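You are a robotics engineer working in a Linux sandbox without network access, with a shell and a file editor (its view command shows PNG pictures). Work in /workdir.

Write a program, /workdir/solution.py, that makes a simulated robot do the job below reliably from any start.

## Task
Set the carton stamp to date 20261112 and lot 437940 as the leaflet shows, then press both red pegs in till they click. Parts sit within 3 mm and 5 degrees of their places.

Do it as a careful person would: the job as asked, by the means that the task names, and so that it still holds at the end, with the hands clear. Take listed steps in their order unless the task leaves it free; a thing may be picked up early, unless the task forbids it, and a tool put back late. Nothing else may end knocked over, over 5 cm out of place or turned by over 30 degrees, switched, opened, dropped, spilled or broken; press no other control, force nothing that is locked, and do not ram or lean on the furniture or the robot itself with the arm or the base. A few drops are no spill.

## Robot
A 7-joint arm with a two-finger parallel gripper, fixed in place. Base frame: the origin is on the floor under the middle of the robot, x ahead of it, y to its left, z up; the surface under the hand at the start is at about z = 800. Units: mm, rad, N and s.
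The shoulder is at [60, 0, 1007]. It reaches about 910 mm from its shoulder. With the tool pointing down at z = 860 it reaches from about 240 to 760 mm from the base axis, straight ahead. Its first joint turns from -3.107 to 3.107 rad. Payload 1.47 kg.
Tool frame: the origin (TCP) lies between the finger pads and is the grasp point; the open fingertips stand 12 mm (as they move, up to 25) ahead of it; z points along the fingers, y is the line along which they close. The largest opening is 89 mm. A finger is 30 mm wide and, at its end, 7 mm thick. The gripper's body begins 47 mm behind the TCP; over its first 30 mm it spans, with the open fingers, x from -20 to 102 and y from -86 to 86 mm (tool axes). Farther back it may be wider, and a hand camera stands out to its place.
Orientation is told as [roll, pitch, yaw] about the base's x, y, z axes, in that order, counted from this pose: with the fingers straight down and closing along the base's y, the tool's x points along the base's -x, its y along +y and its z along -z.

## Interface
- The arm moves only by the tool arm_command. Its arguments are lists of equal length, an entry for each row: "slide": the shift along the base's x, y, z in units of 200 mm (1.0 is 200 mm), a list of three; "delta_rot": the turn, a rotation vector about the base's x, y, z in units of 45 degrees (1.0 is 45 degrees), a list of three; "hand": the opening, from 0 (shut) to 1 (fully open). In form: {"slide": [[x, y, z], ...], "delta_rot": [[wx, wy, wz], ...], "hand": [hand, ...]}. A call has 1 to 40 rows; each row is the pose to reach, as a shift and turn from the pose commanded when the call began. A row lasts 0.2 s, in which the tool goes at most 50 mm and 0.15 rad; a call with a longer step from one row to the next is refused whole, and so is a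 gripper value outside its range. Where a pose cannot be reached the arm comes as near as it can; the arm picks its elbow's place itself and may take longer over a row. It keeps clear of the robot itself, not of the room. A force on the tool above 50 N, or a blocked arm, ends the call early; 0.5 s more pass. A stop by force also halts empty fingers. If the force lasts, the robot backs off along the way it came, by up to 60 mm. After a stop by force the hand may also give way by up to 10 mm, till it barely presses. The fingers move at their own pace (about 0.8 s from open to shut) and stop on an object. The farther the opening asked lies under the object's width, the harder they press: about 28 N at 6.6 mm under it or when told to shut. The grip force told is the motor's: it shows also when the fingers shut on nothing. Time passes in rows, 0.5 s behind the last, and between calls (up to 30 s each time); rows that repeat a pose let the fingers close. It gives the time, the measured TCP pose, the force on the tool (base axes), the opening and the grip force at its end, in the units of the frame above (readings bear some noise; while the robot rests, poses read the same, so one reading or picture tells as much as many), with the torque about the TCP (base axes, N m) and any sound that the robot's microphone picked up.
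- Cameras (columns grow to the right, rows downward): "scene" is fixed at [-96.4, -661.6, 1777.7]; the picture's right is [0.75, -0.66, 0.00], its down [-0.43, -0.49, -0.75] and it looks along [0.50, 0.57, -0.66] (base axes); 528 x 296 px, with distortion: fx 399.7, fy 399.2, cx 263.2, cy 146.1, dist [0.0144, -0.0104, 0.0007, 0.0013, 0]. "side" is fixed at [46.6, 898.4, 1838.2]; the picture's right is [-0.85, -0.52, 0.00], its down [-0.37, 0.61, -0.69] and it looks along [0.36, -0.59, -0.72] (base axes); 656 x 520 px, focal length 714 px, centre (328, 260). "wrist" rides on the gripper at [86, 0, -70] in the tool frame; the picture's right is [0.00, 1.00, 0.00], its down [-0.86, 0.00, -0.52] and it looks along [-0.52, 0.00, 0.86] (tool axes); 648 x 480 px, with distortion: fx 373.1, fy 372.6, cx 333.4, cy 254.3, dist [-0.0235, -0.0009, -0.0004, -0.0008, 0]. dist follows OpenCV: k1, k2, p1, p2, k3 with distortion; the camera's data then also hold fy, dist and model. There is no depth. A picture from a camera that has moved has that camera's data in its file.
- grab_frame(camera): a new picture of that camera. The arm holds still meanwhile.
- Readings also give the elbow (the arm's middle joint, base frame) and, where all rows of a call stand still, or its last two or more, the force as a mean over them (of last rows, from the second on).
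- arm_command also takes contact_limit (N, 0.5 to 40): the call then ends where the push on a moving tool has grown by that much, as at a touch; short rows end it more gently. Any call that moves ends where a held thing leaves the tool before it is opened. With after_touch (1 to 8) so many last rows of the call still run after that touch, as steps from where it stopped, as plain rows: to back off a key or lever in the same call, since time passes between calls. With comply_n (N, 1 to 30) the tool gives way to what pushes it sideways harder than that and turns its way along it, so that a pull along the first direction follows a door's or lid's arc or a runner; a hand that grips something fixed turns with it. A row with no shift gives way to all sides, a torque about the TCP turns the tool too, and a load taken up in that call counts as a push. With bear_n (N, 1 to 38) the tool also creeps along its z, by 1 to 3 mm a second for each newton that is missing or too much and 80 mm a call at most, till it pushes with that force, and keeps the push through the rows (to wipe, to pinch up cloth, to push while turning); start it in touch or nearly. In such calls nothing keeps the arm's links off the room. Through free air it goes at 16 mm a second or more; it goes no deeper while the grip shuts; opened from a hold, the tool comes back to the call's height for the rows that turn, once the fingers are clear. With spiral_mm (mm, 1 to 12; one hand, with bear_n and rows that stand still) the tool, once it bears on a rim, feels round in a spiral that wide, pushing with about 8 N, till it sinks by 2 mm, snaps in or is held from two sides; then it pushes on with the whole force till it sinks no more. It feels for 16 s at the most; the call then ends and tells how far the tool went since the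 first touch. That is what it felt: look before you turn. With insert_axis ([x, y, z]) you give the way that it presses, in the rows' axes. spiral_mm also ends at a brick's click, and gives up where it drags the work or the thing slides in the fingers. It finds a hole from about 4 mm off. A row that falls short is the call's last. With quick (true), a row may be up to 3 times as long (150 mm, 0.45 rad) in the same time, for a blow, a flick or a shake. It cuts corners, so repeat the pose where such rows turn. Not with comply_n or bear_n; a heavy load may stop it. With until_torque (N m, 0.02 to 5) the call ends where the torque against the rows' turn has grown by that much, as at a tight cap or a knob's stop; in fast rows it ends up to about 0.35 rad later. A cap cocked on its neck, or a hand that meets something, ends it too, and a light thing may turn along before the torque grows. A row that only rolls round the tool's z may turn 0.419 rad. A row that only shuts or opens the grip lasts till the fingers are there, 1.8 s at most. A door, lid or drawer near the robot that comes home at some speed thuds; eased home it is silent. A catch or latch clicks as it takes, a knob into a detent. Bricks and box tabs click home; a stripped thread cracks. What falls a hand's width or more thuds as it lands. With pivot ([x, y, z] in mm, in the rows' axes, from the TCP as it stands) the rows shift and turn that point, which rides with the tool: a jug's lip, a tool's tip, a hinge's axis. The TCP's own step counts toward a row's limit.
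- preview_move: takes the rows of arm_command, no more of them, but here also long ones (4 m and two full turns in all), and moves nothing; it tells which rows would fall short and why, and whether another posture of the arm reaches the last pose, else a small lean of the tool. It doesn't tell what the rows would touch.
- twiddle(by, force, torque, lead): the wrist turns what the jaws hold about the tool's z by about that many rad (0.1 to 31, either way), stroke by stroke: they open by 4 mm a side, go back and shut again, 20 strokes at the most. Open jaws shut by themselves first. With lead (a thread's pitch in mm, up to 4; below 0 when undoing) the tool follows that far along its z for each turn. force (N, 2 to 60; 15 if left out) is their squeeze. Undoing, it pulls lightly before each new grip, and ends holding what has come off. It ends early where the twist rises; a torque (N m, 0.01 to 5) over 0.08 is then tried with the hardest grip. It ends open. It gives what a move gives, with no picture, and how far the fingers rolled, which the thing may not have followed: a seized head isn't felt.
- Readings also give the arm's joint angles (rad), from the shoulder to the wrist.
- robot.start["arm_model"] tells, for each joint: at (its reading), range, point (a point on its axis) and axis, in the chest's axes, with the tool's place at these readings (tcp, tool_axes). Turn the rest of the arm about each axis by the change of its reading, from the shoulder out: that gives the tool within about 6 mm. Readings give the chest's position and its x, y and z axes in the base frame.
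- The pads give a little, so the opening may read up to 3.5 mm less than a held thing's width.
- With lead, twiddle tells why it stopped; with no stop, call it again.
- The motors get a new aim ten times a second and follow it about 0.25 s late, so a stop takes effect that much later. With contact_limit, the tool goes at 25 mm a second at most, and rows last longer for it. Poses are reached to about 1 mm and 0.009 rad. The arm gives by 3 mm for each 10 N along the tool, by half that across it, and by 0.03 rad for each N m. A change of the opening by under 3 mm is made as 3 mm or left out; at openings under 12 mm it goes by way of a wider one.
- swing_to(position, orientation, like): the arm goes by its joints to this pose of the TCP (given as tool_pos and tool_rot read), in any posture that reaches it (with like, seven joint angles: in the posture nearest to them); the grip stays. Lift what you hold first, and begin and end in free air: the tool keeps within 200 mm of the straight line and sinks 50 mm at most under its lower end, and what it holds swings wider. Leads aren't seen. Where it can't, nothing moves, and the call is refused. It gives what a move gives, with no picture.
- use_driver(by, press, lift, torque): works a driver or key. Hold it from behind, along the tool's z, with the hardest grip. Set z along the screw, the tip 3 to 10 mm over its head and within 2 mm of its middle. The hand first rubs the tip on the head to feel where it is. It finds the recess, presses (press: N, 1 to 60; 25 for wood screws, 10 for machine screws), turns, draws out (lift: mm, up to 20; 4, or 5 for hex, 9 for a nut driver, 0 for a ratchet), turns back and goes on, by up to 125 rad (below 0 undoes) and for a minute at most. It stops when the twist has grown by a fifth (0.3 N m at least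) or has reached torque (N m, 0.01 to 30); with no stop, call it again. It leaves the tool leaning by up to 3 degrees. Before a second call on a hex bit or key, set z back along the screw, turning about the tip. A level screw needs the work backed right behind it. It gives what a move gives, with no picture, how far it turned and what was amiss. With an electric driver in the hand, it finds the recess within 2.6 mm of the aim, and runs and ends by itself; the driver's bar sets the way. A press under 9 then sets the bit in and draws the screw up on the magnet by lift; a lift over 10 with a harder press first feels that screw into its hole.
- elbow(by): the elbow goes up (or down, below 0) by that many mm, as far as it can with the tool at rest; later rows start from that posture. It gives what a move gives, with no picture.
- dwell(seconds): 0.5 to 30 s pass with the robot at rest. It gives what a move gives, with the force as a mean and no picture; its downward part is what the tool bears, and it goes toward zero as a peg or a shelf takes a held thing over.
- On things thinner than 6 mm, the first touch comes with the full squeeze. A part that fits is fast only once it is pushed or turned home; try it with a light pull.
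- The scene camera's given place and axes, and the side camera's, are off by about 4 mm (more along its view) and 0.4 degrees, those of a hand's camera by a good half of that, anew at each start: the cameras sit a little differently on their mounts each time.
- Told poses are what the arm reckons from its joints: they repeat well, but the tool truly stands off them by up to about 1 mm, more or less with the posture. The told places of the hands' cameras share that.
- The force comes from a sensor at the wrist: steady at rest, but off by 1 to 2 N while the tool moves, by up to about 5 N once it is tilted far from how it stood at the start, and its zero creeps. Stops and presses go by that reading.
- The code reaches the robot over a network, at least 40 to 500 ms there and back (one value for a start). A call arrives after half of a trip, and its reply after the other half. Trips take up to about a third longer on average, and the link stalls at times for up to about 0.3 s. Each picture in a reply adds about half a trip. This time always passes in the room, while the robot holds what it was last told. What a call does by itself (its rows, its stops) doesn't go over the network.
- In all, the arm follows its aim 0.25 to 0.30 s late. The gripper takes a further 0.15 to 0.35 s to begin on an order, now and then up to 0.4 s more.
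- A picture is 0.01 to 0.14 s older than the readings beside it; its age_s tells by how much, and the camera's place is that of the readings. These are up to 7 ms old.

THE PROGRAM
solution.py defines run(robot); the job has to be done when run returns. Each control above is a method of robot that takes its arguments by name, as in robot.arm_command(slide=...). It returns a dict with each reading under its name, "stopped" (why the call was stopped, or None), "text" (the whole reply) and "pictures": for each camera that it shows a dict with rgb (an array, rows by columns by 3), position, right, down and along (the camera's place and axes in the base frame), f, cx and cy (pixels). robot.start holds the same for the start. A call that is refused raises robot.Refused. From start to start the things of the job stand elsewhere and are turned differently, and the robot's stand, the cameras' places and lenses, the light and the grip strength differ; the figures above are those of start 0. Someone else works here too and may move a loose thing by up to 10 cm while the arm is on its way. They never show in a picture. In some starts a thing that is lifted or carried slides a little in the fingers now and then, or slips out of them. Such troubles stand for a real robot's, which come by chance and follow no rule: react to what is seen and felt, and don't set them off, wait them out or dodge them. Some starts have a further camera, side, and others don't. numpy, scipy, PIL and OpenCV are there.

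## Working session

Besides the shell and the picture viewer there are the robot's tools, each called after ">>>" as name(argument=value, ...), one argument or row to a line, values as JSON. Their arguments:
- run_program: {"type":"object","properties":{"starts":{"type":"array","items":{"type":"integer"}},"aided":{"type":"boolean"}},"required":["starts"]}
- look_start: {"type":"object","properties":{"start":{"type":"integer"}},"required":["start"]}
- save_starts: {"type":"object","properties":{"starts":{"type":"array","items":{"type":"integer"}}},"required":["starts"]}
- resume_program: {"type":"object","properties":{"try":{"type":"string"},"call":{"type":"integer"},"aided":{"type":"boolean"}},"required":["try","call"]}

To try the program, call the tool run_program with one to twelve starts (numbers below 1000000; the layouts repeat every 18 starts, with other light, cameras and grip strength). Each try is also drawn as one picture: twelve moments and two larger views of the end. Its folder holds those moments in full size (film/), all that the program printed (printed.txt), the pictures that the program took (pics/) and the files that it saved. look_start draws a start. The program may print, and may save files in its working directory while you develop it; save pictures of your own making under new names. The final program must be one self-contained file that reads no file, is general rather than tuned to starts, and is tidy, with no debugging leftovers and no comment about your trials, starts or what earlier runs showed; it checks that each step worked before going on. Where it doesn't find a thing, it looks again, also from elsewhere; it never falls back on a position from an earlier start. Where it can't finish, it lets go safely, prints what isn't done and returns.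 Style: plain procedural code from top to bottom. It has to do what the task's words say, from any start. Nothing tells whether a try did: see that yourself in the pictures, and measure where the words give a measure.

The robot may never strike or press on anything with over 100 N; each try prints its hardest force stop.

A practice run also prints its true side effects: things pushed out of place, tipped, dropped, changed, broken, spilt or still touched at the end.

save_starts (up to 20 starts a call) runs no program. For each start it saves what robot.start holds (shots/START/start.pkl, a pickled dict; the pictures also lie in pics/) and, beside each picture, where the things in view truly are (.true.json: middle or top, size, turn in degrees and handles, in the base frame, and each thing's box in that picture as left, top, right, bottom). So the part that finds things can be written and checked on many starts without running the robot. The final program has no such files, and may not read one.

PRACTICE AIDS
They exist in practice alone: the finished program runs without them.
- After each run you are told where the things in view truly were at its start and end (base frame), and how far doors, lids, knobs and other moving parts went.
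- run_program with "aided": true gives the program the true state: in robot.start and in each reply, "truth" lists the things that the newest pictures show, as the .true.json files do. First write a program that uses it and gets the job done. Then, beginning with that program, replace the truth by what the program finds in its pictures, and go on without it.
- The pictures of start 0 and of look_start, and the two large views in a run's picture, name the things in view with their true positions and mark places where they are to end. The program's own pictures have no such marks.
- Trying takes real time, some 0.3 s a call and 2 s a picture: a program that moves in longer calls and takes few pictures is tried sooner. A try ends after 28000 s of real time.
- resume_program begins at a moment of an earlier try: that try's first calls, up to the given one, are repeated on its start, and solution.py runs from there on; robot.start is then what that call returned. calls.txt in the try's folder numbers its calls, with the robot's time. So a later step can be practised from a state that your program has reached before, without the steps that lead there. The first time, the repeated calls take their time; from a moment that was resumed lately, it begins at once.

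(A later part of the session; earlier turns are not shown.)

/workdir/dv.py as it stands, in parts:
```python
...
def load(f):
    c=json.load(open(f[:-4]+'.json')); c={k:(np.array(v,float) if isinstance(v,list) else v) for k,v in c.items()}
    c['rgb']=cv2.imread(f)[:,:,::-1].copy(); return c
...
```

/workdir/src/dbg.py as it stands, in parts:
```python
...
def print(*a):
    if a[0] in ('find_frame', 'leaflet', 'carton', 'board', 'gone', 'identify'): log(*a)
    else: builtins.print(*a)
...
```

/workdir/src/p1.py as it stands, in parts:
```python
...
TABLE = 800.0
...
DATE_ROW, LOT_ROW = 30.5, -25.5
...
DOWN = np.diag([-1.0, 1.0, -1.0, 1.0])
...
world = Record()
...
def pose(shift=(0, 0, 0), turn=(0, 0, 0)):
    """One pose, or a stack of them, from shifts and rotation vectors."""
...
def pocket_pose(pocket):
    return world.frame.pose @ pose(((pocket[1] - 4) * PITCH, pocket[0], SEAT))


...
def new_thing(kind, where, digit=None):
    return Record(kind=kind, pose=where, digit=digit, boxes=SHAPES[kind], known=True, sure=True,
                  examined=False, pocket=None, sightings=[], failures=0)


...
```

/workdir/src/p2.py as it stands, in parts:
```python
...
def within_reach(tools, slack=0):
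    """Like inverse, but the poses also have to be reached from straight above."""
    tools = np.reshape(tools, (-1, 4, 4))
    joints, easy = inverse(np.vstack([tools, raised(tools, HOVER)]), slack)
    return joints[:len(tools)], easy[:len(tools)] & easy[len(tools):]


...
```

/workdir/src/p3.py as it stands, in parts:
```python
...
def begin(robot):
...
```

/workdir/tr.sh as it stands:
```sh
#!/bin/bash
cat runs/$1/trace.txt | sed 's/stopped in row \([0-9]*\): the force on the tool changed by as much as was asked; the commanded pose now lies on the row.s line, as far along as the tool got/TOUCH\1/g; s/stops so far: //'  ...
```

>>> run_program(
  starts=[0,1,2,4,5,8,9,11,12,13,14,17],
)

```text
start 0: the program ran to its end; ended at 793 s after 440 calls; force stops 1, the hardest at 50 N; side effects: none; picture: runs/012_start0/film.png
truly, at the start (base frame, mm): brass stamp frame middle [627.0, 40.0, 817.0], turned -90.0 degrees; number two type block middle [761.0, 261.0, 815.0], turned 150.0 degrees; number zero type block middle [570.0, 471.0, 815.0], turned -156.0 degrees; number two type block middle [719.0, 455.0, 815.0], turned 165.0 degrees; number six type block middle [487.0, -70.0, 815.0], turned -88.0 degrees; number one type block middle [761.0, 92.0, 815.0], turned 175.0 degrees; number one type block middle [490.0, 149.0, 815.0], turned -5.0 degrees; number one type block middle [719.0, 127.0, 815.0], turned 171.0 degrees; number two type block middle [390.0, 100.0, 815.0], turned 159.0 degrees; number four type block middle [427.0, -76.0, 815.0], turned 10.0 degrees; number three type block middle [426.0, 27.0, 815.0], turned -67.0 degrees; number seven type block middle [455.0, -268.0, 815.0], turned 6.0 degrees; number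 nine type block middle [500.0, -222.0, 815.0], turned 113.0 degrees; number four type block middle [537.0, -6.0, 815.0], turned -9.0 degrees; number zero type block middle [671.0, 408.0, 815.0], turned 165.0 degrees; red locking peg middle [470.0, 316.0, 810.0], turned -130.0 degrees
truly, at the end (base frame, mm): brass stamp frame middle [627.0, 40.0, 817.0], turned -90.0 degrees; number two type block middle [658.0, 88.0, 820.0], turned -90.0 degrees; number zero type block middle [601.0, -31.0, 820.0], turned -90.0 degrees; number two type block middle [658.0, -32.0, 820.0], turned -90.0 degrees; number six type block middle [658.0, 64.0, 820.0], turned -90.0 degrees; number one type block middle [658.0, -8.0, 820.0], turned -90.0 degrees; number one type block middle [657.0, 16.0, 820.0], turned -90.0 degrees; number one type block middle [657.0, 40.0, 820.0], turned -90.0 degrees; number two type block middle [658.0, 136.0, 820.0], turned -90.0 degrees; number four type block middle [602.0, -8.0, 820.0], turned -90.0 degrees; number three type block middle [601.0, 64.0, 820.0], turned -90.0 degrees; number seven type block middle [601.0, 40.0, 820.0], turned -90.0 degrees; number nine type block middle [601.0, 16.0, 820.0], turned -90.0 degrees; number four type block middle [602.0, 88.0, 820.0], turned -90.0 degrees; number zero type block middle [658.0, 113.0, 820.0], turned -90.0 degrees; red locking peg middle [470.0, 316.0, 810.0], turned -130.0 degrees
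Stopped: a peg did not click
Not done, by row and pocket: date 9, lot 9

start 1: the program ran to its end; ended at 671 s after 452 calls; force stops 1, the hardest at 50 N; side effects: none; picture: runs/012_start1/film.png
truly, at the start (base frame, mm): brass stamp frame middle [673.0, 10.0, 817.0], turned 86.0 degrees; number two type block middle [544.0, 118.0, 815.0], turned -2.0 degrees; number zero type block middle [447.0, 223.0, 815.0], turned 35.0 degrees; number two type block middle [549.0, 400.0, 815.0], turned -60.0 degrees; number six type block middle [681.0, -360.0, 815.0], turned 73.0 degrees; number one type block middle [558.0, 176.0, 815.0], turned 98.0 degrees; number one type block middle [471.0, 91.0, 815.0], turned 176.0 degrees; number one type block middle [690.0, 403.0, 815.0], turned 143.0 degrees; number two type block middle [823.0, 335.0, 815.0], turned 13.0 degrees; number four type block middle [572.0, -11.0, 815.0], turned -39.0 degrees; number three type block middle [510.0, 286.0, 815.0], turned -30.0 degrees; number seven type block middle [476.0, -145.0, 815.0], turned -21.0 degrees; number nine type block middle [570.0, 44.0, 815.0], turned 143.0 degrees; number four type block middle [497.0, 17.0, 815.0], turned 103.0 degrees; number zero type block middle [618.0, 253.0, 821.0], turned 86.0 degrees; red locking peg middle [402.0, 124.0, 810.0], turned -60.0 degrees
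truly, at the end (base frame, mm): brass stamp frame middle [673.0, 10.0, 817.0], turned 86.0 degrees; number two type block middle [636.0, -83.0, 820.0], turned 86.0 degrees; number zero type block middle [703.0, 80.0, 820.0], turned 86.0 degrees; number two type block middle [639.0, -36.0, 820.0], turned 86.0 degrees; number six type block middle [641.0, -12.0, 820.0], turned 87.0 degrees; number one type block middle [643.0, 12.0, 820.0], turned 86.0 degrees; number one type block middle [644.0, 36.0, 820.0], turned 86.0 degrees; number one type block middle [646.0, 60.0, 820.0], turned 86.0 degrees; number two type block middle [647.0, 84.0, 820.0], turned 86.0 degrees; number four type block middle [701.0, 56.0, 820.0], turned 86.0 degrees; number three type block middle [697.0, -16.0, 820.0], turned 88.0 degrees; number seven type block middle [698.0, 8.0, 820.0], turned 86.0 degrees; number nine type block middle [700.0, 32.0, 820.0], turned 86.0 degrees; number four type block middle [695.0, -40.0, 820.0], turned 86.0 degrees; number zero type block middle [638.0, -60.0, 820.0], turned 86.0 degrees; red locking peg middle [649.0, 108.0, 825.0], turned 86.0 degrees
Stopped: a peg did not click
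Not done, by row and pocket: date 9, lot 9

start 2: the program ran to its end; ended at 879 s after 503 calls; force stops 1, the hardest at 52 N; side effects: none; picture: runs/012_start2/film.png
truly, at the start (base frame, mm): brass stamp frame middle [526.0, -59.0, 817.0], turned 3.0 degrees; number two type block middle [688.0, 133.0, 815.0], turned -147.0 degrees; number zero type block middle [597.0, 55.0, 815.0], turned -132.0 degrees; number two type block middle [352.0, 162.0, 815.0], turned 64.0 degrees; number six type block middle [495.0, -299.0, 815.0], turned 107.0 degrees; number one type block middle [729.0, 403.0, 815.0], turned -59.0 degrees; number one type block middle [594.0, 109.0, 815.0], turned -151.0 degrees; number one type block middle [686.0, 470.0, 815.0], turned 147.0 degrees; number two type block middle [576.0, 435.0, 815.0], turned -178.0 degrees; number four type block middle [644.0, -232.0, 821.0], turned -172.0 degrees; number three type block middle [522.0, 201.0, 815.0], turned 9.0 degrees; number seven type block middle [438.0, -193.0, 815.0], turned 75.0 degrees; number nine type block middle [717.0, -100.0, 815.0], turned 10.0 degrees; number four type block middle [664.0, 59.0, 815.0], turned -145.0 degrees; number zero type block middle [510.0, 89.0, 815.0], turned 158.0 degrees; red locking peg middle [414.0, 283.0, 810.0], turned 71.0 degrees
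truly, at the end (base frame, mm): brass stamp frame middle [527.0, -59.0, 817.0], turned 3.0 degrees; number two type block middle [429.0, -33.0, 820.0], turned 3.0 degrees; number zero type block middle [453.0, -32.0, 820.0], turned 3.0 degrees; number two type block middle [477.0, -31.0, 820.0], turned 3.0 degrees; number six type block middle [501.0, -29.0, 820.0], turned 3.0 degrees; number one type block middle [549.0, -27.0, 820.0], turned 3.0 degrees; number one type block middle [525.0, -28.0, 820.0], turned 3.0 degrees; number one type block middle [573.0, -26.0, 820.0], turned 3.0 degrees; number two type block middle [597.0, -24.0, 820.0], turned 3.0 degrees; number four type block middle [480.0, -86.0, 820.0], turned 3.0 degrees; number three type block middle [504.0, -85.0, 820.0], turned 3.0 degrees; number seven type block middle [528.0, -84.0, 820.0], turned 3.0 degrees; number nine type block middle [552.0, -83.0, 820.0], turned 3.0 degrees; number four type block middle [576.0, -82.0, 820.0], turned 3.0 degrees; number zero type block middle [600.0, -80.0, 820.0], turned 3.0 degrees; red locking peg middle [414.0, 283.0, 810.0], turned 71.0 degrees
Stopped: a peg did not click
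Not done, by row and pocket: date 9, lot 9

start 4: the program ran to its end; ended at 53 s after 28 calls; force stops 0; side effects: none; picture: runs/012_start4/film.png
truly, at the start (base frame, mm): brass stamp frame middle [370.0, 43.0, 817.0], turned -90.0 degrees; number two type block middle [683.0, 278.0, 815.0], turned 77.0 degrees; number zero type block middle [666.0, 125.0, 815.0], turned -10.0 degrees; number two type block middle [504.0, 275.0, 815.0], turned 0.0 degrees; number six type block middle [658.0, -31.0, 815.0], turned 26.0 degrees; number one type block middle [503.0, 207.0, 822.0], turned 40.0 degrees; number one type block middle [690.0, -131.0, 815.0], turned -163.0 degrees; number one type block middle [601.0, -39.0, 815.0], turned -131.0 degrees; number two type block middle [736.0, -82.0, 815.0], turned -154.0 degrees; number four type block middle [542.0, -24.0, 815.0], turned -153.0 degrees; number three type block middle [699.0, 344.0, 815.0], turned 99.0 degrees; number seven type block middle [684.0, -82.0, 815.0], turned -148.0 degrees; number nine type block middle [481.0, -127.0, 815.0], turned -11.0 degrees; number four type block middle [577.0, -161.0, 815.0], turned -43.0 degrees; number zero type block middle [739.0, 150.0, 815.0], turned 88.0 degrees; red locking peg middle [704.0, 24.0, 810.0], turned 87.0 degrees
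truly, at the end (base frame, mm): brass stamp frame middle [370.0, 43.0, 817.0], turned -90.0 degrees; number two type block middle [683.0, 278.0, 815.0], turned 77.0 degrees; number zero type block middle [666.0, 125.0, 815.0], turned -10.0 degrees; number two type block middle [504.0, 275.0, 815.0], turned 0.0 degrees; number six type block middle [658.0, -31.0, 815.0], turned 26.0 degrees; number one type block middle [503.0, 207.0, 822.0], turned 40.0 degrees; number one type block middle [690.0, -131.0, 815.0], turned -163.0 degrees; number one type block middle [601.0, -39.0, 815.0], turned -131.0 degrees; number two type block middle [736.0, -82.0, 815.0], turned -154.0 degrees; number four type block middle [542.0, -24.0, 815.0], turned -153.0 degrees; number three type block middle [699.0, 344.0, 815.0], turned 99.0 degrees; number seven type block middle [684.0, -82.0, 815.0], turned -148.0 degrees; number nine type block middle [481.0, -127.0, 815.0], turned -11.0 degrees; number four type block middle [577.0, -161.0, 815.0], turned -43.0 degrees; number zero type block middle [739.0, 150.0, 815.0], turned 88.0 degrees; red locking peg middle [704.0, 24.0, 810.0], turned 87.0 degrees
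Stopped: the frame is out of reach
Not done, by row and pocket: date 1, date 2, date 3, date 4, date 5, date 6, date 7, date 8, lot 3, lot 4, lot 5, lot 6, lot 7, lot 8, date 9, lot 9

start 5: the program ran to its end; ended at 626 s after 404 calls; force stops 0; side effects: none; picture: runs/012_start5/film.png
truly, at the start (base frame, mm): brass stamp frame middle [609.0, -88.0, 817.0], turned -96.0 degrees; number two type block middle [824.0, 277.0, 815.0], turned -169.0 degrees; number zero type block middle [737.0, 200.0, 815.0], turned 60.0 degrees; number two type block middle [491.0, 5.0, 815.0], turned 97.0 degrees; number six type block middle [578.0, -411.0, 815.0], turned -79.0 degrees; number one type block middle [719.0, -153.0, 815.0], turned -58.0 degrees; number one type block middle [458.0, 73.0, 815.0], turned -1.0 degrees; number one type block middle [638.0, 362.0, 815.0], turned 54.0 degrees; number two type block middle [585.0, 335.0, 815.0], turned 54.0 degrees; number four type block middle [782.0, -332.0, 815.0], turned -134.0 degrees; number three type block middle [396.0, -142.0, 815.0], turned 101.0 degrees; number seven type block middle [431.0, -370.0, 815.0], turned -104.0 degrees; number nine type block middle [453.0, -444.0, 815.0], turned 145.0 degrees; number four type block middle [630.0, -435.0, 815.0], turned 117.0 degrees; number zero type block middle [600.0, 187.0, 821.0], turned 173.0 degrees; red locking peg middle [430.0, 278.0, 810.0], turned -21.0 degrees
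truly, at the end (base frame, mm): brass stamp frame middle [609.0, -88.0, 817.0], turned -96.0 degrees; number two type block middle [632.0, -163.0, 820.0], turned -97.0 degrees; number zero type block middle [576.0, -157.0, 820.0], turned -96.0 degrees; number two type block middle [650.0, 3.0, 820.0], turned -97.0 degrees; number six type block middle [642.0, -68.0, 820.0], turned -96.0 degrees; number one type block middle [640.0, -92.0, 820.0], turned -97.0 degrees; number one type block middle [637.0, -116.0, 820.0], turned -96.0 degrees; number one type block middle [634.0, -140.0, 820.0], turned -96.0 degrees; number two type block middle [645.0, -44.0, 820.0], turned -96.0 degrees; number four type block middle [578.0, -133.0, 820.0], turned -96.0 degrees; number three type block middle [587.0, -61.0, 820.0], turned -96.0 degrees; number seven type block middle [584.0, -86.0, 820.0], turned -96.0 degrees; number nine type block middle [581.0, -109.0, 820.0], turned -96.0 degrees; number four type block middle [589.0, -38.0, 820.0], turned -96.0 degrees; number zero type block middle [647.0, -20.0, 820.0], turned -97.0 degrees; red locking peg middle [430.0, 278.0, 810.0], turned -21.0 degrees
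Stopped: a peg did not click
Not done, by row and pocket: date 9, lot 9

start 8: the program ran to its end; ended at 770 s after 462 calls; force stops 1, the hardest at 51 N; side effects: none; picture: runs/012_start8/film.png
truly, at the start (base frame, mm): brass stamp frame middle [628.0, 114.0, 817.0], turned -89.0 degrees; number two type block middle [597.0, 543.0, 815.0], turned -161.0 degrees; number zero type block middle [691.0, 508.0, 815.0], turned 44.0 degrees; number two type block middle [364.0, 236.0, 815.0], turned 24.0 degrees; number six type block middle [772.0, 51.0, 815.0], turned -180.0 degrees; number one type block middle [532.0, 110.0, 815.0], turned 85.0 degrees; number one type block middle [683.0, 277.0, 815.0], turned 94.0 degrees; number one type block middle [727.0, 236.0, 815.0], turned -104.0 degrees; number two type block middle [501.0, 294.0, 815.0], turned -50.0 degrees; number four type block middle [462.0, -50.0, 815.0], turned -175.0 degrees; number three type block middle [502.0, 394.0, 810.0], turned -147.0 degrees; number seven type block middle [434.0, 23.0, 815.0], turned -48.0 degrees; number nine type block middle [732.0, 185.0, 815.0], turned -173.0 degrees; number four type block middle [773.0, -168.0, 815.0], turned -11.0 degrees; number zero type block middle [460.0, 432.0, 815.0], turned 134.0 degrees; red locking peg middle [413.0, 152.0, 810.0], turned -179.0 degrees
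truly, at the end (base frame, mm): brass stamp frame middle [628.0, 114.0, 817.0], turned -89.0 degrees; number two type block middle [661.0, 43.0, 820.0], turned -89.0 degrees; number zero type block middle [658.0, 186.0, 820.0], turned -89.0 degrees; number two type block middle [658.0, 162.0, 820.0], turned -89.0 degrees; number six type block middle [659.0, 139.0, 820.0], turned -89.0 degrees; number one type block middle [659.0, 114.0, 820.0], turned -89.0 degrees; number one type block middle [660.0, 66.0, 820.0], turned -89.0 degrees; number one type block middle [660.0, 91.0, 820.0], turned -89.0 degrees; number two type block middle [657.0, 211.0, 820.0], turned -89.0 degrees; number four type block middle [602.0, 162.0, 820.0], turned -89.0 degrees; number three type block middle [603.0, 137.0, 820.0], turned -89.0 degrees; number seven type block middle [603.0, 113.0, 820.0], turned -89.0 degrees; number nine type block middle [603.0, 90.0, 820.0], turned -89.0 degrees; number four type block middle [604.0, 65.0, 820.0], turned -89.0 degrees; number zero type block middle [604.0, 42.0, 820.0], turned -89.0 degrees; red locking peg middle [413.0, 152.0, 810.0], turned -179.0 degrees
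Stopped: a peg did not click
Not done, by row and pocket: date 9, lot 9

start 9: the program ran to its end; ended at 667 s after 451 calls; force stops 2, the hardest at 51 N; side effects: none; picture: runs/012_start9/film.png
truly, at the start (base frame, mm): brass stamp frame middle [565.0, 316.0, 817.0], turned -43.0 degrees; number two type block middle [374.0, 290.0, 815.0], turned 139.0 degrees; number zero type block middle [219.0, 381.0, 815.0], turned 10.0 degrees; number two type block middle [253.0, 451.0, 815.0], turned 96.0 degrees; number six type block middle [766.0, -11.0, 815.0], turned 123.0 degrees; number one type block middle [371.0, 372.0, 815.0], turned -91.0 degrees; number one type block middle [164.0, 480.0, 815.0], turned 119.0 degrees; number one type block middle [560.0, 484.0, 815.0], turned 78.0 degrees; number two type block middle [454.0, 280.0, 815.0], turned -86.0 degrees; number four type block middle [624.0, 445.0, 815.0], turned 67.0 degrees; number three type block middle [492.0, 487.0, 810.0], turned -39.0 degrees; number seven type block middle [484.0, 177.0, 815.0], turned 160.0 degrees; number nine type block middle [486.0, 110.0, 815.0], turned 171.0 degrees; number four type block middle [863.0, 296.0, 815.0], turned 122.0 degrees; number zero type block middle [446.0, 647.0, 815.0], turned 124.0 degrees; red locking peg middle [434.0, 214.0, 810.0], turned 8.0 degrees
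truly, at the end (base frame, mm): brass stamp frame middle [565.0, 316.0, 817.0], turned -43.0 degrees; number two type block middle [550.0, 371.0, 820.0], turned -42.0 degrees; number zero type block middle [601.0, 248.0, 820.0], turned -43.0 degrees; number two type block middle [639.0, 290.0, 820.0], turned -42.0 degrees; number six type block middle [568.0, 355.0, 820.0], turned -43.0 degrees; number one type block middle [604.0, 322.0, 820.0], turned -42.0 degrees; number one type block middle [621.0, 306.0, 820.0], turned -43.0 degrees; number one type block middle [586.0, 338.0, 820.0], turned -41.0 degrees; number two type block middle [515.0, 404.0, 820.0], turned -43.0 degrees; number four type block middle [512.0, 330.0, 820.0], turned -42.0 degrees; number three type block middle [530.0, 314.0, 820.0], turned -43.0 degrees; number seven type block middle [548.0, 297.0, 820.0], turned -43.0 degrees; number nine type block middle [566.0, 281.0, 820.0], turned -43.0 degrees; number four type block middle [583.0, 265.0, 820.0], turned -43.0 degrees; number zero type block middle [533.0, 387.0, 820.0], turned -43.0 degrees; red locking peg middle [434.0, 214.0, 810.0], turned 8.0 degrees
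Stopped: a peg did not click
Not done, by row and pocket: date 9, lot 9

start 11: the program ran to its end; ended at 965 s after 639 calls; force stops 0; side effects: none; picture: runs/012_start11/film.png
truly, at the start (base frame, mm): brass stamp frame middle [613.0, 66.0, 817.0], turned -90.0 degrees; number two type block middle [543.0, 251.0, 815.0], turned -59.0 degrees; number zero type block middle [673.0, 478.0, 815.0], turned -137.0 degrees; number two type block middle [728.0, 143.0, 815.0], turned -58.0 degrees; number six type block middle [687.0, -296.0, 815.0], turned -120.0 degrees; number one type block middle [491.0, 333.0, 815.0], turned -71.0 degrees; number one type block middle [736.0, 95.0, 815.0], turned 141.0 degrees; number one type block middle [737.0, 378.0, 815.0], turned 158.0 degrees; number two type block middle [507.0, 443.0, 815.0], turned 76.0 degrees; number four type block middle [472.0, 34.0, 815.0], turned 58.0 degrees; number three type block middle [601.0, 496.0, 815.0], turned -177.0 degrees; number seven type block middle [491.0, -163.0, 815.0], turned 6.0 degrees; number nine type block middle [515.0, -21.0, 815.0], turned -51.0 degrees; number four type block middle [521.0, -82.0, 815.0], turned -1.0 degrees; number zero type block middle [669.0, 231.0, 814.0], turned 164.0 degrees; red locking peg middle [436.0, 224.0, 810.0], turned 86.0 degrees
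truly, at the end (base frame, mm): brass stamp frame middle [609.0, 64.0, 817.0], turned -92.0 degrees; number two type block middle [641.0, 112.0, 820.0], turned -92.0 degrees; number zero type block middle [642.0, 136.0, 820.0], turned -92.0 degrees; number two type block middle [642.0, 159.0, 820.0], turned -92.0 degrees; number six type block middle [640.0, 88.0, 820.0], turned -92.0 degrees; number one type block middle [639.0, 40.0, 820.0], turned -92.0 degrees; number one type block middle [640.0, 64.0, 820.0], turned -92.0 degrees; number one type block middle [638.0, 16.0, 820.0], turned -92.0 degrees; number two type block middle [638.0, -8.0, 820.0], turned -92.0 degrees; number four type block middle [585.0, 113.0, 820.0], turned -92.0 degrees; number three type block middle [585.0, 90.0, 820.0], turned -92.0 degrees; number seven type block middle [584.0, 65.0, 820.0], turned -92.0 degrees; number nine type block middle [583.0, 41.0, 820.0], turned -92.0 degrees; number four type block middle [583.0, 18.0, 820.0], turned -92.0 degrees; number zero type block middle [582.0, -7.0, 820.0], turned -92.0 degrees; red locking peg middle [436.0, 224.0, 810.0], turned 86.0 degrees
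Stopped: the peg  could not be set in
Not done, by row and pocket: date 9, lot 9

start 12: the program ran to its end; ended at 706 s after 452 calls; force stops 0; side effects: none; picture: runs/012_start12/film.png
truly, at the start (base frame, mm): brass stamp frame middle [763.0, 21.0, 817.0], turned -94.0 degrees; number two type block middle [552.0, -46.0, 815.0], turned -32.0 degrees; number zero type block middle [518.0, 170.0, 815.0], turned 94.0 degrees; number two type block middle [607.0, 454.0, 815.0], turned -34.0 degrees; number six type block middle [601.0, 88.0, 815.0], turned -67.0 degrees; number one type block middle [851.0, 269.0, 815.0], turned -168.0 degrees; number one type block middle [645.0, -42.0, 815.0], turned -137.0 degrees; number one type block middle [654.0, 167.0, 815.0], turned 40.0 degrees; number two type block middle [642.0, 401.0, 810.0], turned -83.0 degrees; number four type block middle [685.0, -317.0, 815.0], turned 109.0 degrees; number three type block middle [730.0, 360.0, 821.0], turned 118.0 degrees; number seven type block middle [770.0, -346.0, 815.0], turned -133.0 degrees; number nine type block middle [602.0, -90.0, 815.0], turned -74.0 degrees; number four type block middle [544.0, -163.0, 815.0], turned -49.0 degrees; number zero type block middle [613.0, 30.0, 815.0], turned 66.0 degrees; red locking peg middle [538.0, 95.0, 810.0], turned 162.0 degrees
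truly, at the end (base frame, mm): brass stamp frame middle [725.0, 21.0, 817.0], turned -93.0 degrees; number two type block middle [760.0, 115.0, 820.0], turned -93.0 degrees; number zero type block middle [518.0, 170.0, 815.0], turned 94.0 degrees; number two type block middle [758.0, 67.0, 820.0], turned -93.0 degrees; number six type block middle [757.0, 43.0, 820.0], turned -93.0 degrees; number one type block middle [753.0, -28.0, 820.0], turned -93.0 degrees; number one type block middle [756.0, 19.0, 820.0], turned -93.0 degrees; number one type block middle [755.0, -5.0, 820.0], turned -93.0 degrees; number two type block middle [642.0, 401.0, 810.0], turned -83.0 degrees; number four type block middle [685.0, -317.0, 815.0], turned 109.0 degrees; number three type block middle [730.0, 360.0, 821.0], turned 118.0 degrees; number seven type block middle [770.0, -346.0, 815.0], turned -133.0 degrees; number nine type block middle [602.0, -90.0, 815.0], turned -74.0 degrees; number four type block middle [544.0, -163.0, 815.0], turned -49.0 degrees; number zero type block middle [759.0, 91.0, 820.0], turned -93.0 degrees; red locking peg middle [538.0, 95.0, 810.0], turned 162.0 degrees
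Stopped: the block 2 could not be set in
Not done, by row and pocket: date 8, lot 3, lot 4, lot 5, lot 6, lot 7, lot 8, date 9, lot 9

start 13: the program ran to its end; ended at 647 s after 459 calls; force stops 1, the hardest at 51 N; side effects: none; picture: runs/012_start13/film.png
truly, at the start (base frame, mm): brass stamp frame middle [556.0, 330.0, 817.0], turned -45.0 degrees; number two type block middle [705.0, 314.0, 815.0], turned 115.0 degrees; number zero type block middle [277.0, 331.0, 815.0], turned -97.0 degrees; number two type block middle [442.0, 435.0, 818.0], turned 27.0 degrees; number six type block middle [729.0, 277.0, 815.0], turned 131.0 degrees; number one type block middle [416.0, 207.0, 815.0], turned -21.0 degrees; number one type block middle [429.0, 267.0, 815.0], turned -170.0 degrees; number one type block middle [357.0, 343.0, 815.0], turned -139.0 degrees; number two type block middle [281.0, 646.0, 815.0], turned 18.0 degrees; number four type block middle [547.0, 155.0, 815.0], turned 86.0 degrees; number three type block middle [490.0, 247.0, 815.0], turned 35.0 degrees; number seven type block middle [624.0, -17.0, 815.0], turned -48.0 degrees; number nine type block middle [358.0, 187.0, 815.0], turned -9.0 degrees; number four type block middle [888.0, 207.0, 815.0], turned 164.0 degrees; number zero type block middle [328.0, 485.0, 821.0], turned -137.0 degrees; red locking peg middle [552.0, 554.0, 810.0], turned 169.0 degrees
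truly, at the end (base frame, mm): brass stamp frame middle [556.0, 329.0, 817.0], turned -45.0 degrees; number two type block middle [629.0, 300.0, 820.0], turned -45.0 degrees; number zero type block middle [589.0, 261.0, 820.0], turned -45.0 degrees; number two type block middle [545.0, 385.0, 820.0], turned -45.0 degrees; number six type block middle [561.0, 368.0, 820.0], turned -45.0 degrees; number one type block middle [595.0, 334.0, 820.0], turned -45.0 degrees; number one type block middle [578.0, 351.0, 820.0], turned -45.0 degrees; number one type block middle [612.0, 317.0, 820.0], turned -45.0 degrees; number two type block middle [511.0, 419.0, 820.0], turned -45.0 degrees; number four type block middle [505.0, 346.0, 820.0], turned -46.0 degrees; number three type block middle [522.0, 329.0, 820.0], turned -45.0 degrees; number seven type block middle [539.0, 312.0, 820.0], turned -45.0 degrees; number nine type block middle [555.0, 295.0, 820.0], turned -45.0 degrees; number four type block middle [572.0, 278.0, 820.0], turned -45.0 degrees; number zero type block middle [528.0, 402.0, 820.0], turned -45.0 degrees; red locking peg middle [552.0, 554.0, 810.0], turned 169.0 degrees
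Stopped: a peg did not click
Not done, by row and pocket: date 9, lot 9

start 14: the program ran to its end; ended at 916 s after 523 calls; force stops 2, the hardest at 51 N; side effects: none; picture: runs/012_start14/film.png
truly, at the start (base frame, mm): brass stamp frame middle [592.0, -2.0, 817.0], turned -86.0 degrees; number two type block middle [635.0, 140.0, 810.0], turned 94.0 degrees; number zero type block middle [641.0, 261.0, 821.0], turned 7.0 degrees; number two type block middle [407.0, 118.0, 815.0], turned -167.0 degrees; number six type block middle [726.0, -146.0, 815.0], turned 163.0 degrees; number one type block middle [464.0, 349.0, 815.0], turned 62.0 degrees; number one type block middle [575.0, 139.0, 810.0], turned -89.0 degrees; number one type block middle [660.0, 389.0, 815.0], turned 154.0 degrees; number two type block middle [475.0, 19.0, 815.0], turned -15.0 degrees; number four type block middle [543.0, -161.0, 815.0], turned -12.0 degrees; number three type block middle [722.0, -57.0, 815.0], turned 84.0 degrees; number seven type block middle [628.0, -412.0, 815.0], turned 174.0 degrees; number nine type block middle [498.0, -102.0, 815.0], turned 179.0 degrees; number four type block middle [334.0, -179.0, 815.0], turned -77.0 degrees; number zero type block middle [703.0, 178.0, 821.0], turned -69.0 degrees; red locking peg middle [483.0, -206.0, 810.0], turned 156.0 degrees
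truly, at the end (base frame, mm): brass stamp frame middle [593.0, -2.0, 817.0], turned -85.0 degrees; number two type block middle [629.0, -71.0, 820.0], turned -86.0 degrees; number zero type block middle [573.0, -75.0, 820.0], turned -86.0 degrees; number two type block middle [619.0, 49.0, 820.0], turned -85.0 degrees; number six type block middle [621.0, 25.0, 820.0], turned -85.0 degrees; number one type block middle [623.0, 1.0, 820.0], turned -86.0 degrees; number one type block middle [628.0, -48.0, 820.0], turned -86.0 degrees; number one type block middle [625.0, -23.0, 820.0], turned -85.0 degrees; number two type block middle [616.0, 97.0, 820.0], turned -85.0 degrees; number four type block middle [571.0, -52.0, 820.0], turned -86.0 degrees; number three type block middle [566.0, 20.0, 820.0], turned -85.0 degrees; number seven type block middle [567.0, -4.0, 820.0], turned -85.0 degrees; number nine type block middle [569.0, -28.0, 820.0], turned -85.0 degrees; number four type block middle [564.0, 44.0, 820.0], turned -86.0 degrees; number zero type block middle [618.0, 72.0, 820.0], turned -85.0 degrees; red locking peg middle [483.0, -206.0, 810.0], turned 156.0 degrees
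Stopped: a peg did not click
Not done, by row and pocket: date 9, lot 9

start 17: the program ran to its end; ended at 723 s after 430 calls; force stops 0; side effects: none; picture: runs/012_start17/film.png
truly, at the start (base frame, mm): brass stamp frame middle [380.0, 365.0, 817.0], turned 31.0 degrees; number two type block middle [413.0, 614.0, 815.0], turned 61.0 degrees; number zero type block middle [264.0, 699.0, 821.0], turned -128.0 degrees; number two type block middle [175.0, 620.0, 821.0], turned 120.0 degrees; number six type block middle [620.0, 119.0, 815.0], turned -139.0 degrees; number one type block middle [201.0, 780.0, 815.0], turned -78.0 degrees; number one type block middle [356.0, 514.0, 815.0], turned 108.0 degrees; number one type block middle [285.0, 815.0, 815.0], turned 0.0 degrees; number two type block middle [379.0, 588.0, 815.0], turned 58.0 degrees; number four type block middle [427.0, 149.0, 815.0], turned -140.0 degrees; number three type block middle [551.0, 473.0, 815.0], turned 43.0 degrees; number seven type block middle [506.0, 211.0, 815.0], turned -131.0 degrees; number nine type block middle [641.0, 202.0, 815.0], turned 57.0 degrees; number four type block middle [535.0, 71.0, 815.0], turned 86.0 degrees; number zero type block middle [173.0, 438.0, 815.0], turned 26.0 degrees; red locking peg middle [100.0, 477.0, 810.0], turned -118.0 degrees
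truly, at the end (base frame, mm): brass stamp frame middle [380.0, 365.0, 817.0], turned 31.0 degrees; number two type block middle [323.0, 367.0, 820.0], turned 31.0 degrees; number zero type block middle [455.0, 380.0, 820.0], turned 31.0 degrees; number two type block middle [427.0, 428.0, 820.0], turned 31.0 degrees; number six type block middle [344.0, 379.0, 820.0], turned 31.0 degrees; number one type block middle [385.0, 404.0, 820.0], turned 31.0 degrees; number one type block middle [365.0, 392.0, 820.0], turned 30.0 degrees; number one type block middle [406.0, 416.0, 820.0], turned 31.0 degrees; number two type block middle [282.0, 343.0, 820.0], turned 31.0 degrees; number four type block middle [434.0, 368.0, 820.0], turned 31.0 degrees; number three type block middle [372.0, 331.0, 820.0], turned 31.0 degrees; number seven type block middle [393.0, 343.0, 820.0], turned 31.0 degrees; number nine type block middle [414.0, 356.0, 820.0], turned 31.0 degrees; number four type block middle [352.0, 319.0, 820.0], turned 31.0 degrees; number zero type block middle [303.0, 355.0, 820.0], turned 31.0 degrees; red locking peg middle [100.0, 477.0, 810.0], turned -118.0 degrees
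Stopped: a peg did not click
Not done, by row and pocket: date 9, lot 9
```

```bash
cd /workdir
./tr.sh 012_start1 260 | grep -A24 -m1 " press " | cut -c1-260; for r in 5 17; do ./tr.sh 012_start$r 200 | grep -A16 -m1 " press " | cut -c1-200; done
```

```text
616s L110 press [-0.5  0.4  2.2] [-0.5, -0.1, 0.5] []
616s L110 press [ 0.6  0.1 -0.6] [-0.3, 1.0, 3.0] []
618s L110 press [ 0.8  0.  -0.6] [-0.7, 0.4, 7.0] []
618s L110 press [ 1.1  0.  -0.6] [-3.7, -0.3, 12.7] []
620s L110 press [ 2.  -0.1 -0.7] [-3.7, -0.6, 17.2] []
621s L110 press [ 2.2 -0.3 -1.5] [-0.7, -0.6, 21.4] []
622s L110 press [ 0.3 -0.3 -5.6] [-4.2, -1.1, 22.0] ['heard: snap']
623s L110 press [ 0.4 -0.3 -5.7] [-7.8, -2.5, 27.8] []
624s L110 press [ 0.4 -0.3 -5.7] [-11.4, -2.9, 33.7] []
625s L110 press [ 0.3 -0.2 -5.7] [-12.2, -3.4, 37.7] []
626s L110 press [ 0.4 -0.2 -5.7] [-13.8, -4.1, 40.6] []
627s L110 press [ 0.4 -0.2 -5.7] [-15.8, -4.5, 43.7] []
628s L110 SHORT None [  0.    0.  -17.2] [-0.5, -1.5, 17.9] [0.171, 0.515, 0.014, 1.635, -0.016, 0.97, -1.316]
629s L110 SHORT None [-0.4  0.  -6.9] [4.5, -0.6, 7.8] [0.171, 0.513, 0.016, 1.635, -0.016, 0.974, -1.314]
637s L111 press [-0.   0.1  2.2] [-0.3, -0.2, 0.4] []
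638s L111 press [ 0.3  0.4 -1.5] [-0.4, -0.1, 0.3] []
639s L111 press [-0.1 -0.5 -5.4] [-0.5, -0.5, 1.3] []
640s L111 press [-0.1 -0.4 -5.4] [-4.3, -2.2, 7.2] []
641s L111 press [-0.  -0.4 -5.5] [-8.2, -3.0, 13.4] []
642s L111 press [-0.  -0.4 -5.5] [-11.6, -3.6, 19.5] []
643s L111 press [-0.  -0.4 -5.5] [-13.3, -4.4, 24.7] []
644s L111 press [-0.  -0.4 -5.5] [-17.7, -6.0, 31.4] []
645s L111 press [-0.  -0.4 -5.5] [-21.5, -6.7, 37.4] []
646s L111 press [ 0.1 -0.4 -5.5] [-23.2, -7.0, 40.5] []
647s L111 press [ 0.9 -0.2 -5.4] [-2.1, -1.0, 2.8] ['1, the hardest at 50 N', 'stopped in row 2: the force on the tool passed its limit at 50 N (the readings are from after the stop); the commanded pose is now the measured one']
558s L87 press [-0.1  0.   1.6] [0.6, -0.2, 0.1] []
560s L87 press [ 0.7 -0.1 -0.2] [0.5, 0.0, 3.3] []
561s L87 press [ 1.2 -0.1 -0.3] [-0.5, 0.3, 8.3] []
562s L87 press [ 1.6 -0.3 -0.4] [-0.3, 0.7, 13.0] []
563s L87 press [ 1.8 -0.2 -0.6] [-0.6, 0.8, 17.5] []
564s L87 press [ 1.9 -0.3 -1.7] [-0.7, 0.4, 21.3] []
565s L87 press [ 0.5  0.  -5.7] [-0.4, 0.5, 19.5] ['heard: snap']
566s L87 press [ 0.5  0.  -5.7] [-4.8, 2.7, 26.8] []
567s L87 press [ 0.4  0.  -5.8] [-5.7, 3.1, 32.1] []
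568s L87 press [ 0.4  0.  -5.8] [-9.0, 4.1, 38.3] []
570s L87 press [ 0.5  0.  -5.8] [-10.7, 4.9, 41.1] []
571s L87 press [ 0.5  0.  -5.8] [-11.3, 5.0, 42.7] []
572s L87 press [ 0.5  0.  -5.8] [-10.7, 5.1, 45.1] []
574s L87 SHORT None [  0.    0.  -17.9] [4.5, -0.4, 17.8] [-0.288, 0.504, -0.037, 1.653, 0.023, 0.96, 1.353]
575s L87 SHORT None [-1.7  0.4 -6.8] [5.5, -1.3, 8.7] [-0.288, 0.503, -0.037, 1.651, 0.023, 0.967, 1.353]
583s L88 press [-0.4  0.   2. ] [0.5, -0.2, 0.0] []
584s L88 press [-0.3 -0.1 -1.3] [0.5, -0.1, 0.0] []
644s L90 press [-0.1 -0.1  1.5] [0.2, 0.3, 0.3] []
645s L90 press [ 0.3 -0.2 -0.7] [-0.5, -0.8, 3.4] []
646s L90 press [ 0.6  0.3 -0.6] [-2.0, -2.0, 8.0] []
647s L90 press [ 1.1  1.2 -0.8] [-1.4, -1.8, 12.5] []
649s L90 press [ 1.3  1.6 -0.9] [-1.2, -1.6, 17.5] []
650s L90 press [ 1.4  1.9 -1.9] [-1.3, -1.2, 21.6] []
651s L90 press [ 0.3 -0.3 -6.1] [-1.7, -3.3, 22.0] ['heard: snap']
652s L90 press [ 0.3 -0.3 -6.1] [-3.6, -5.2, 27.7] []
654s L90 press [ 0.5 -0.  -6.2] [-6.4, -9.2, 34.3] []
655s L90 press [ 0.5 -0.  -6.1] [-6.6, -10.5, 38.4] []
656s L90 press [ 0.5  0.1 -6.1] [-7.9, -11.8, 41.8] []
658s L90 press [ 0.6  0.1 -6.2] [-8.2, -12.9, 43.1] []
659s L90 press [ 0.5  0.1 -6.2] [-7.9, -13.3, 45.9] []
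660s L90 SHORT None [ -0.4  -0.3 -18.1] [2.5, -1.3, 17.8] [0.867, 0.471, -0.021, 1.703, 0.009, 0.951, 0.319]
662s L90 SHORT None [-0.3 -0.2 -6.9] [4.2, 1.8, 7.9] [0.867, 0.469, -0.021, 1.703, 0.007, 0.955, 0.319]
671s L91 press [ 0.2 -0.2  1.5] [0.1, 0.1, 0.5] []
673s L91 press [ 0.1 -0.4 -2.5] [0.1, -0.4, 0.7] []
```

```bash
cd /workdir && ./tr.sh 012_start4 150 | tail -8; echo; ./tr.sh 012_start12 130 | grep -v " frame 0\.\| grip 0\| in (\| sits 0\.[5-9]\| gripped \| take . 0\.[5-9]\| spiral \| bear \|new block\|gone block None" | tail -32; echo;  ./tr.sh 012_start11 150 | awk '/examine peg/{f=1} f{print}' | head -40
```

```text
24s L9 leaflet [820. -33.] 4.24
24s L9 carton [643. 449.] 3.9
24s L9 board [560. 146.] 3.62
24s L9 board [ 631. -310.] 3.22
41s L13 frame [370.3  43.1] 0.75 [-0.6  0.4  1.3] [0.04 0.15]
41s L13 new peg [701.  27. 814.] 500
41s L13 new peg [ 485. -307.  814.] 341
41s L13 parts 9 3 2 1 0 2 0 1 7 6 4 2 1 5 8 5 8 4 peg? peg?

588s L123 take block 0.61 True [ 1.4 -0.2  0. ] [910. 227. 827.] lean 43 open 41
594s L123 bad width 0.0
608s L126 BLOCKED None [933. 219. 860.]
608s L126 examine block None [909. 227. 827.]
621s L130 identify block None 0.0 [0.54 0.51 0.5  0.5  0.48] [912.6 226.5 826.4] [-0.83 -0.42  0.36]
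621s L130 BLOCKED None [913. 226. 826.]
621s L130 examine block None [913. 226. 826.]
634s L134 identify block None 0.0 [0.56 0.54 0.52 0.5  0.5 ] [920.4 228.1 840.4] [-0.94  0.05 -0.34]
634s L134 BLOCKED None [933. 219. 860.]
634s L134 examine block None [933. 219. 860.]
646s L138 gone block 1 [975. 245. 815.] [0.]
646s L138 gone block 1 [979. 266. 815.] [0. 0.]
646s L138 identify block None 0.0 [0.51 0.48 0.46 0.45 0.45] [923.  226.8 867.1] [-0.92 -0.05  0.38]
646s L138 BLOCKED None [920. 228. 840.]
646s L138 examine block None [920. 228. 840.]
658s L142 gone block 1 [986. 261. 815.] [0.   0.   0.36]
658s L142 identify block 3 0.2 [0.56 0.56 0.55 0.55 0.51] [910.4 232.  831.2] [-0.05 -0.02  1.  ]
658s L142 BLOCKED None [923. 227. 867.]
658s L142 examine block None [923. 227. 867.]
675s L146 gone block 1 [975. 263. 815.] [0.]
675s L146 gone block 1 [980. 243. 815.] [0. 0.]
675s L146 identify block None 0.0 [0.49 0.46 0.44 0.44 0.43] [916.4 222.4 875.3] [-0.03  0.17 -0.98]
675s L146 BLOCKED None [910. 232. 831.]
675s L146 examine block None [932. 213. 814.]
689s L150 gone peg None [961. 181. 814.] [0.33 0.   0.  ]
689s L150 identify block None 0.0 [0.58 0.57 0.53 0.53 0.52] [920.4 224.7 862.8] [ 0.03 -0.07  1.  ]
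689s L150 BLOCKED None [920. 225. 863.]
689s L150 examine block None [920. 225. 863.]
703s L154 new peg [957. 189. 814.] 186
703s L154 gone block 1 [978. 243. 815.] [0.   0.25]
703s L154 gone block 1 [983. 264. 815.] [0.   0.   0.36]
703s L154 identify block None 0.0 [0.56 0.55 0.55 0.54 0.53] [917.1 231.1 869.5] [-1.   -0.04  0.  ]

579s L94 examine peg None [374.  30. 814.]
591s L98 identify peg None 0.0 [0.71 0.71 0.36 0.31 0.19] [372.9  28.3 810.8] [-1.   -0.01 -0.02]
595s L99 take peg 0.59 True [ 0.1 -0.3  0. ] [373.  28. 811.] lean 21 open 41
602s L100 gripped 0.35 [ 0. -0.  0.] [-0.4 -0.5 -0.4] [ 0.4  0.1 -0.1] 28.1
607s L101 grip 0.48 0.35 0.2
611s L101 down [ 0.2 -0.1  0.6] [-0.4, -0.2, -0.6] lean 20 90
617s L102 take peg 0.75 True [-0.6  0.4  0. ] [530. 230. 810.] lean 0 open 41
622s L103 gripped 0.47 [-0.4 -0.1 -0. ] [ 0.   0.1 -0. ] [-0.1 -0.2  0. ] 28.1
625s L104 grip 0.66 0.47 0.1
629s L104 down [0.6 0.5 0.2] [-0.6, -0.4, -0.3] lean 0 90
634s L105 take peg 0.65 True [-1.1 -0.8  0. ] [530. 230. 810.] lean 0 open 41
641s L106 gripped 0.49 [-0.3 -0.2  0. ] [ 0.3 -0.4  0.3] [-0.2  0.2 -0.3] 28.1
648s L107 grip 0.64 0.49 0.2
652s L107 down [ 0.1 -0.1  0.1] [-0.3, -0.2, -0.3] lean 0 90
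657s L108 take peg 0.76 True [-0.1  0.4  0. ] [530. 230. 810.] lean 0 open 41
664s L109 gripped 0.51 [-0.2 -0.2  0. ] [ 1.  -0.2  0.5] [-0.   0.3  0.1] 28.1
667s L110 grip 0.66 0.51 0.1
671s L110 down [ 0.2  0.4 -0.1] [-1.0, -0.8, 2.0] lean 0 90
675s L111 take peg 0.72 True [ 0. -0.  0.] [530. 230. 810.] lean 0 open 41
682s L112 gripped 0.51 [ 0.  -0.2 -0. ] [-0.2  0.3  0.3] [ 0.3  0.2 -0.5] 28.1
690s L113 grip 0.61 0.51 0.2
694s L113 down [-0.3  0.1 -0. ] [-0.5, 0.0, -0.4] lean 0 90
699s L114 take peg 0.7 True [-0.1 -0.5  0. ] [530. 229. 810.] lean 0 open 41
705s L115 gripped 0.57 [-0.6 -0.1  0. ] [-0.1  0.6 -0.2] [ 0.1  0.2 -0.1] 28.1
708s L116 grip 0.65 0.57 0.0
712s L116 down [ 0.5  0.5 -0. ] [-0.5, 0.2, -0.3] lean 0 90
716s L117 take peg 0.63 True [ 0.1 -0.4  0. ] [531. 230. 810.] lean 0 open 41
724s L118 gripped 0.45 [-0.2 -0.1  0. ] [ 0.5 -0.4  0.3] [-0.  0. -0.] 28.1
726s L119 grip 0.62 0.45 0.1
730s L119 down [0.4 0.  0.3] [-0.4, 0.0, -0.4] lean 0 90
735s L120 take peg 0.72 True [-0.2 -0.4  0. ] [530. 230. 810.] lean 0 open 41
742s L121 gripped 0.47 [-0.4 -0.2 -0. ] [ 0.3 -0.6 -0.5] [ 0.1 -0.4 -0. ] 28.1
750s L122 grip 0.65 0.47 0.1
754s L122 down [ 0.1  0.1 -0. ] [0.0, -0.1, -0.1] lean 0 90
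759s L123 take peg 0.78 True [-0.3  0.5  0. ] [530. 231. 810.] lean 0 open 41
766s L124 gripped 0.52 [-0.3 -0.2  0. ] [0.7 0.2 0.5] [0.1 0.2 0.2] 28.1
769s L125 grip 0.54 0.52 0.1
773s L125 down [ 0.2  0.2 -0.1] [-0.1, 0.0, -0.3] lean 0 90
778s L126 take peg 0.8 True [-0.2  0.2  0. ] [530. 230. 810.] lean 0 open 41
785s L127 gripped 0.58 [-0.5 -0.1 -0. ] [-0.2  0.4 -0.3] [-0.2  0.1  0. ] 28.1
```

```bash
cd /workdir && ./tr.sh 012_start12 130 | grep -v " frame 0\.\| grip 0\| in (\| sits 0\.[5-9]\| gripped \| spiral \| bear " | head -75; cat > src/t16.py <<'EOF'
exec(open('/workdir/src/off.py').read())
st=pickle.load(open('shots/4/start.pkl','rb')); begin(Record(start=st))
world.frame=new_thing('frame',pose((370,43,TABLE),(0,0,-np.pi/2)))
for pk in [(LOT_ROW,i) for i in range(2,9)]+[(DATE_ROW,4)]:
    grasps = pose((0, 0, 22), [(0, angle, 0) for angle in np.radians(np.arange(-30, 31, 30))]) @ DOWN @ pose((0, 0, -25))
    grasps = np.vstack([grasps, pose(turn=(0, 0, np.pi)) @ grasps])
    j,e=within_reach(pocket_pose(pk)@grasps,-3); print(pk,e*1,j[1].round(2),j[4].round(2))
EOF
python3 src/t16.py
```

```text
0s L0 find_frame [763.  18.] 2.13 2
25s L9 find_frame [768.  23.] 6.13 9
25s L9 leaflet [706. 549.] 2.77
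25s L9 carton [749. 556.] 2.19
25s L9 board [ 731. -209.] 4.23
25s L9 board [731. 291.] 3.95
43s L13 frame [763.3  20.9] 0.84 [-1.7  0.6  0.8] [0.05 0.09]
43s L13 new block [ 239. -250.  814.] 1302
43s L13 new block [ 279. -149.  814.] 808
43s L13 new peg [536.  94. 814.] 428
43s L13 new peg [579. 222. 814.] 429
43s L13 new block [246. 181. 814.] 510
43s L13 new block [641. 401. 814.] 479
43s L13 new block [284. 433. 814.] 554
43s L13 new block [926. 243. 814.] 1249
43s L13 parts 3 2 0 1 8 8 5 4 5 2 9 4 7 1 6 0 1 block? block? peg? peg? block? block? block? block?
59s L14 dragged [-43.   -1.3  -0. ] [-40.2   0.    0.5] [9.1, -0.1, 0.3]
71s L17 gone block None [246. 181. 814.] [0.11]
71s L17 take 2 0.78 True [-0.3 -0.1  0. ] [552. -46. 815.] lean 21 open 41
91s L20 gone block 3 [730. 360. 822.] [0.25]
96s L21 take 0 0.86 True [-0.1 -0.1  0. ] [614.  30. 815.] lean 12 open 41
122s L25 take 2 0.85 True [0. 0. 0.] [607. 454. 815.] lean 9 open 41
140s L27 down [ 0.3 -0.5  0.6] [0.2, 0.3, 0.5] lean 10 0
145s L28 take 2 0.76 True [-0.   0.2  0. ] [560. -10. 815.] lean 0 open 41
170s L32 take 6 0.87 True [-0.1  0.   0. ] [602.  87. 816.] lean 1 open 41
190s L36 take 1 0.82 True [0.1 0.  0. ] [645. -41. 815.] lean 1 open 41
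215s L40 take 1 0.71 True [0.4 0.5 0. ] [654. 167. 815.] lean 1 open 41
243s L44 new block [956. 193. 814.] 575
243s L44 new block [920. 203. 814.] 215
243s L44 take 1 0.94 True [ 0.  -0.1  0. ] [851. 269. 816.] lean 31 open 41
260s L46 down [-0.1  0.2  0.9] [-0.9, -0.1, 0.7] lean 30 0
265s L47 take 1 0.77 True [-0.1 -0.4  0. ] [560. -10. 815.] lean 0 open 41
273s L48 SHORT stopped in row 4: the held thing left the tool; the commanded pose is now the measured one [ 0.7 -0.6  0.2] [-0.2, 
273s L48 LOST 1 [561. -15. 892.] stopped in row 4: the held thing left the tool; the commanded pose is now the measured one
282s L51 new block [625. -11. 814.] 282
282s L51 gone block None [ 239. -250.  814.] [0.]
282s L51 gone block None [ 279. -149.  814.] [0. 0.]
282s L51 examine block None [625. -11. 814.]
295s L55 identify block None 0.0 [0.85 0.85 0.84 0.84 0.56] [624.6 -10.1 815.2] [ 0. -0. -1.]
299s L56 take block 0.89 True [-0.1 -0.4  0. ] [624. -11. 815.] lean 0 open 41
313s L57 SHORT stopped in row 17: the held thing left the tool; the commanded pose is now the measured one [ 0.2 -0.  -0.5] [-0.1,
313s L57 LOST None [560. -10. 879.] stopped in row 17: the held thing left the tool; the commanded pose is now the measured one
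326s L60 new block [559.  -9. 814.] 251
326s L60 examine block None [559.  -9. 814.]
340s L64 gone block None [284. 433. 814.] [0.]
340s L64 identify block None 0.0 [0.88 0.88 0.85 0.83 0.57] [559.5  -9.  815.6] [ 0.04 -0.01 -1.  ]
346s L65 take block 0.8 True [-0.7  0.5  0. ] [559.  -8. 816.] lean 49 open 32
365s L67 down [ 0.6 -0.   1.4] [-0.4, 0.4, 0.7] lean 40 90
373s L68 take block 0.71 True [0.1 0.7 0. ] [591.  -9. 814.] lean 50 open 32
395s L70 down [0.9 0.2 1.1] [-0.7, 0.7, 0.3] lean 39 0
398s L70 examine block None [561. -10. 815.]
414s L75 take 1 0.8 True [-0.  -0.1  0. ] [559. -10. 816.] lean 1 open 41
437s L78 examine block None [920. 203. 814.]
448s L82 identify block None 0.0 [0.55 0.5  0.5  0.5  0.5 ] [911.1 223.  828.1] [-0.9  -0.26  0.34]
448s L82 BLOCKED None [911. 223. 828.]
448s L82 examine block None [926. 243. 814.]
462s L86 new block [949. 293. 814.] 337
462s L86 gone block None [949. 293. 814.] [0. 1. 0. 0.]
462s L86 identify block None 0.0 [0.54 0.52 0.5  0.49 0.46] [909.5 233.3 832.7] [ 0.04  0.04 -1.  ]
462s L86 BLOCKED None [910. 233. 833.]
462s L86 examine block None [910. 233. 833.]
476s L90 new block [948. 229. 814.] 276
476s L90 new block [939. 289. 814.] 280
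476s L90 gone block 1 [961. 254. 815.] [0.5 0. ]
476s L90 gone block None [948. 229. 814.] [1.   0.   0.25]
476s L90 identify block None 0.0 [0.53 0.53 0.51 0.51 0.5 ] [909.5 232.4 831.5] [-0.04  0.01 -1.  ]
476s L90 BLOCKED None [911. 223. 828.]
476s L90 examine block None [911. 223. 828.]
490s L94 new block [948. 239. 814.] 504
490s L94 identify block None 0.0 [0.58 0.51 0.5  0.49 0.49] [910.  226.7 829.4] [-0.04  0.02 -1.  ]
490s L94 BLOCKED None [909. 232. 831.]
490s L94 examine block None [909. 232. 831.]
504s L98 identify block 8 0.27 [0.55 0.55 0.55 0.52 0.52] [908.3 231.1 831.5] [-0.03  0.06  1.  ]
504s L98 BLOCKED None [908. 231. 832.]
504s L98 examine block None [908. 231. 832.]
(-25.5, 2) [1 0 0 0 0 1] [ 0.31 -0.42  0.    2.7   0.    0.76 -1.26] [ 0.31 -0.42  0.    2.7   0.    0.76  1.88]
(-25.5, 3) [1 0 0 0 0 1] [ 0.23 -0.45  0.    2.7   0.    0.77 -1.34] [ 0.23 -0.45  0.    2.7   0.    0.77  1.8 ]
(-25.5, 4) [1 0 0 0 0 1] [ 0.15 -0.48  0.    2.7   0.    0.78 -1.42] [ 0.15 -0.48  0.    2.7   0.    0.78  1.72]
(-25.5, 5) [1 0 0 0 0 1] [ 0.07 -0.49  0.    2.7   0.    0.79 -1.5 ] [ 0.07 -0.49  0.    2.7   0.    0.79  1.64]
(-25.5, 6) [0 0 0 0 0 0] [-0.02 -0.5   0.    2.7   0.    0.79 -1.59] [-0.02 -0.5   0.    2.7   0.    0.79  1.55]
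(-25.5, 7) [0 0 1 1 0 0] [-0.1  -0.49  0.    2.7   0.    0.79 -1.67] [-0.1  -0.49  0.    2.7   0.    0.79  1.47]
(-25.5, 8) [0 0 1 1 0 0] [-0.18 -0.47  0.    2.7   0.    0.78 -1.75] [-0.18 -0.47  0.    2.7   0.    0.78  1.39]
(30.5, 4) [1 1 1 1 1 1] [ 0.13 -0.24  0.    2.65  0.    0.72 -1.44] [ 0.13 -0.24  0.    2.65  0.    0.72  1.7 ]
```

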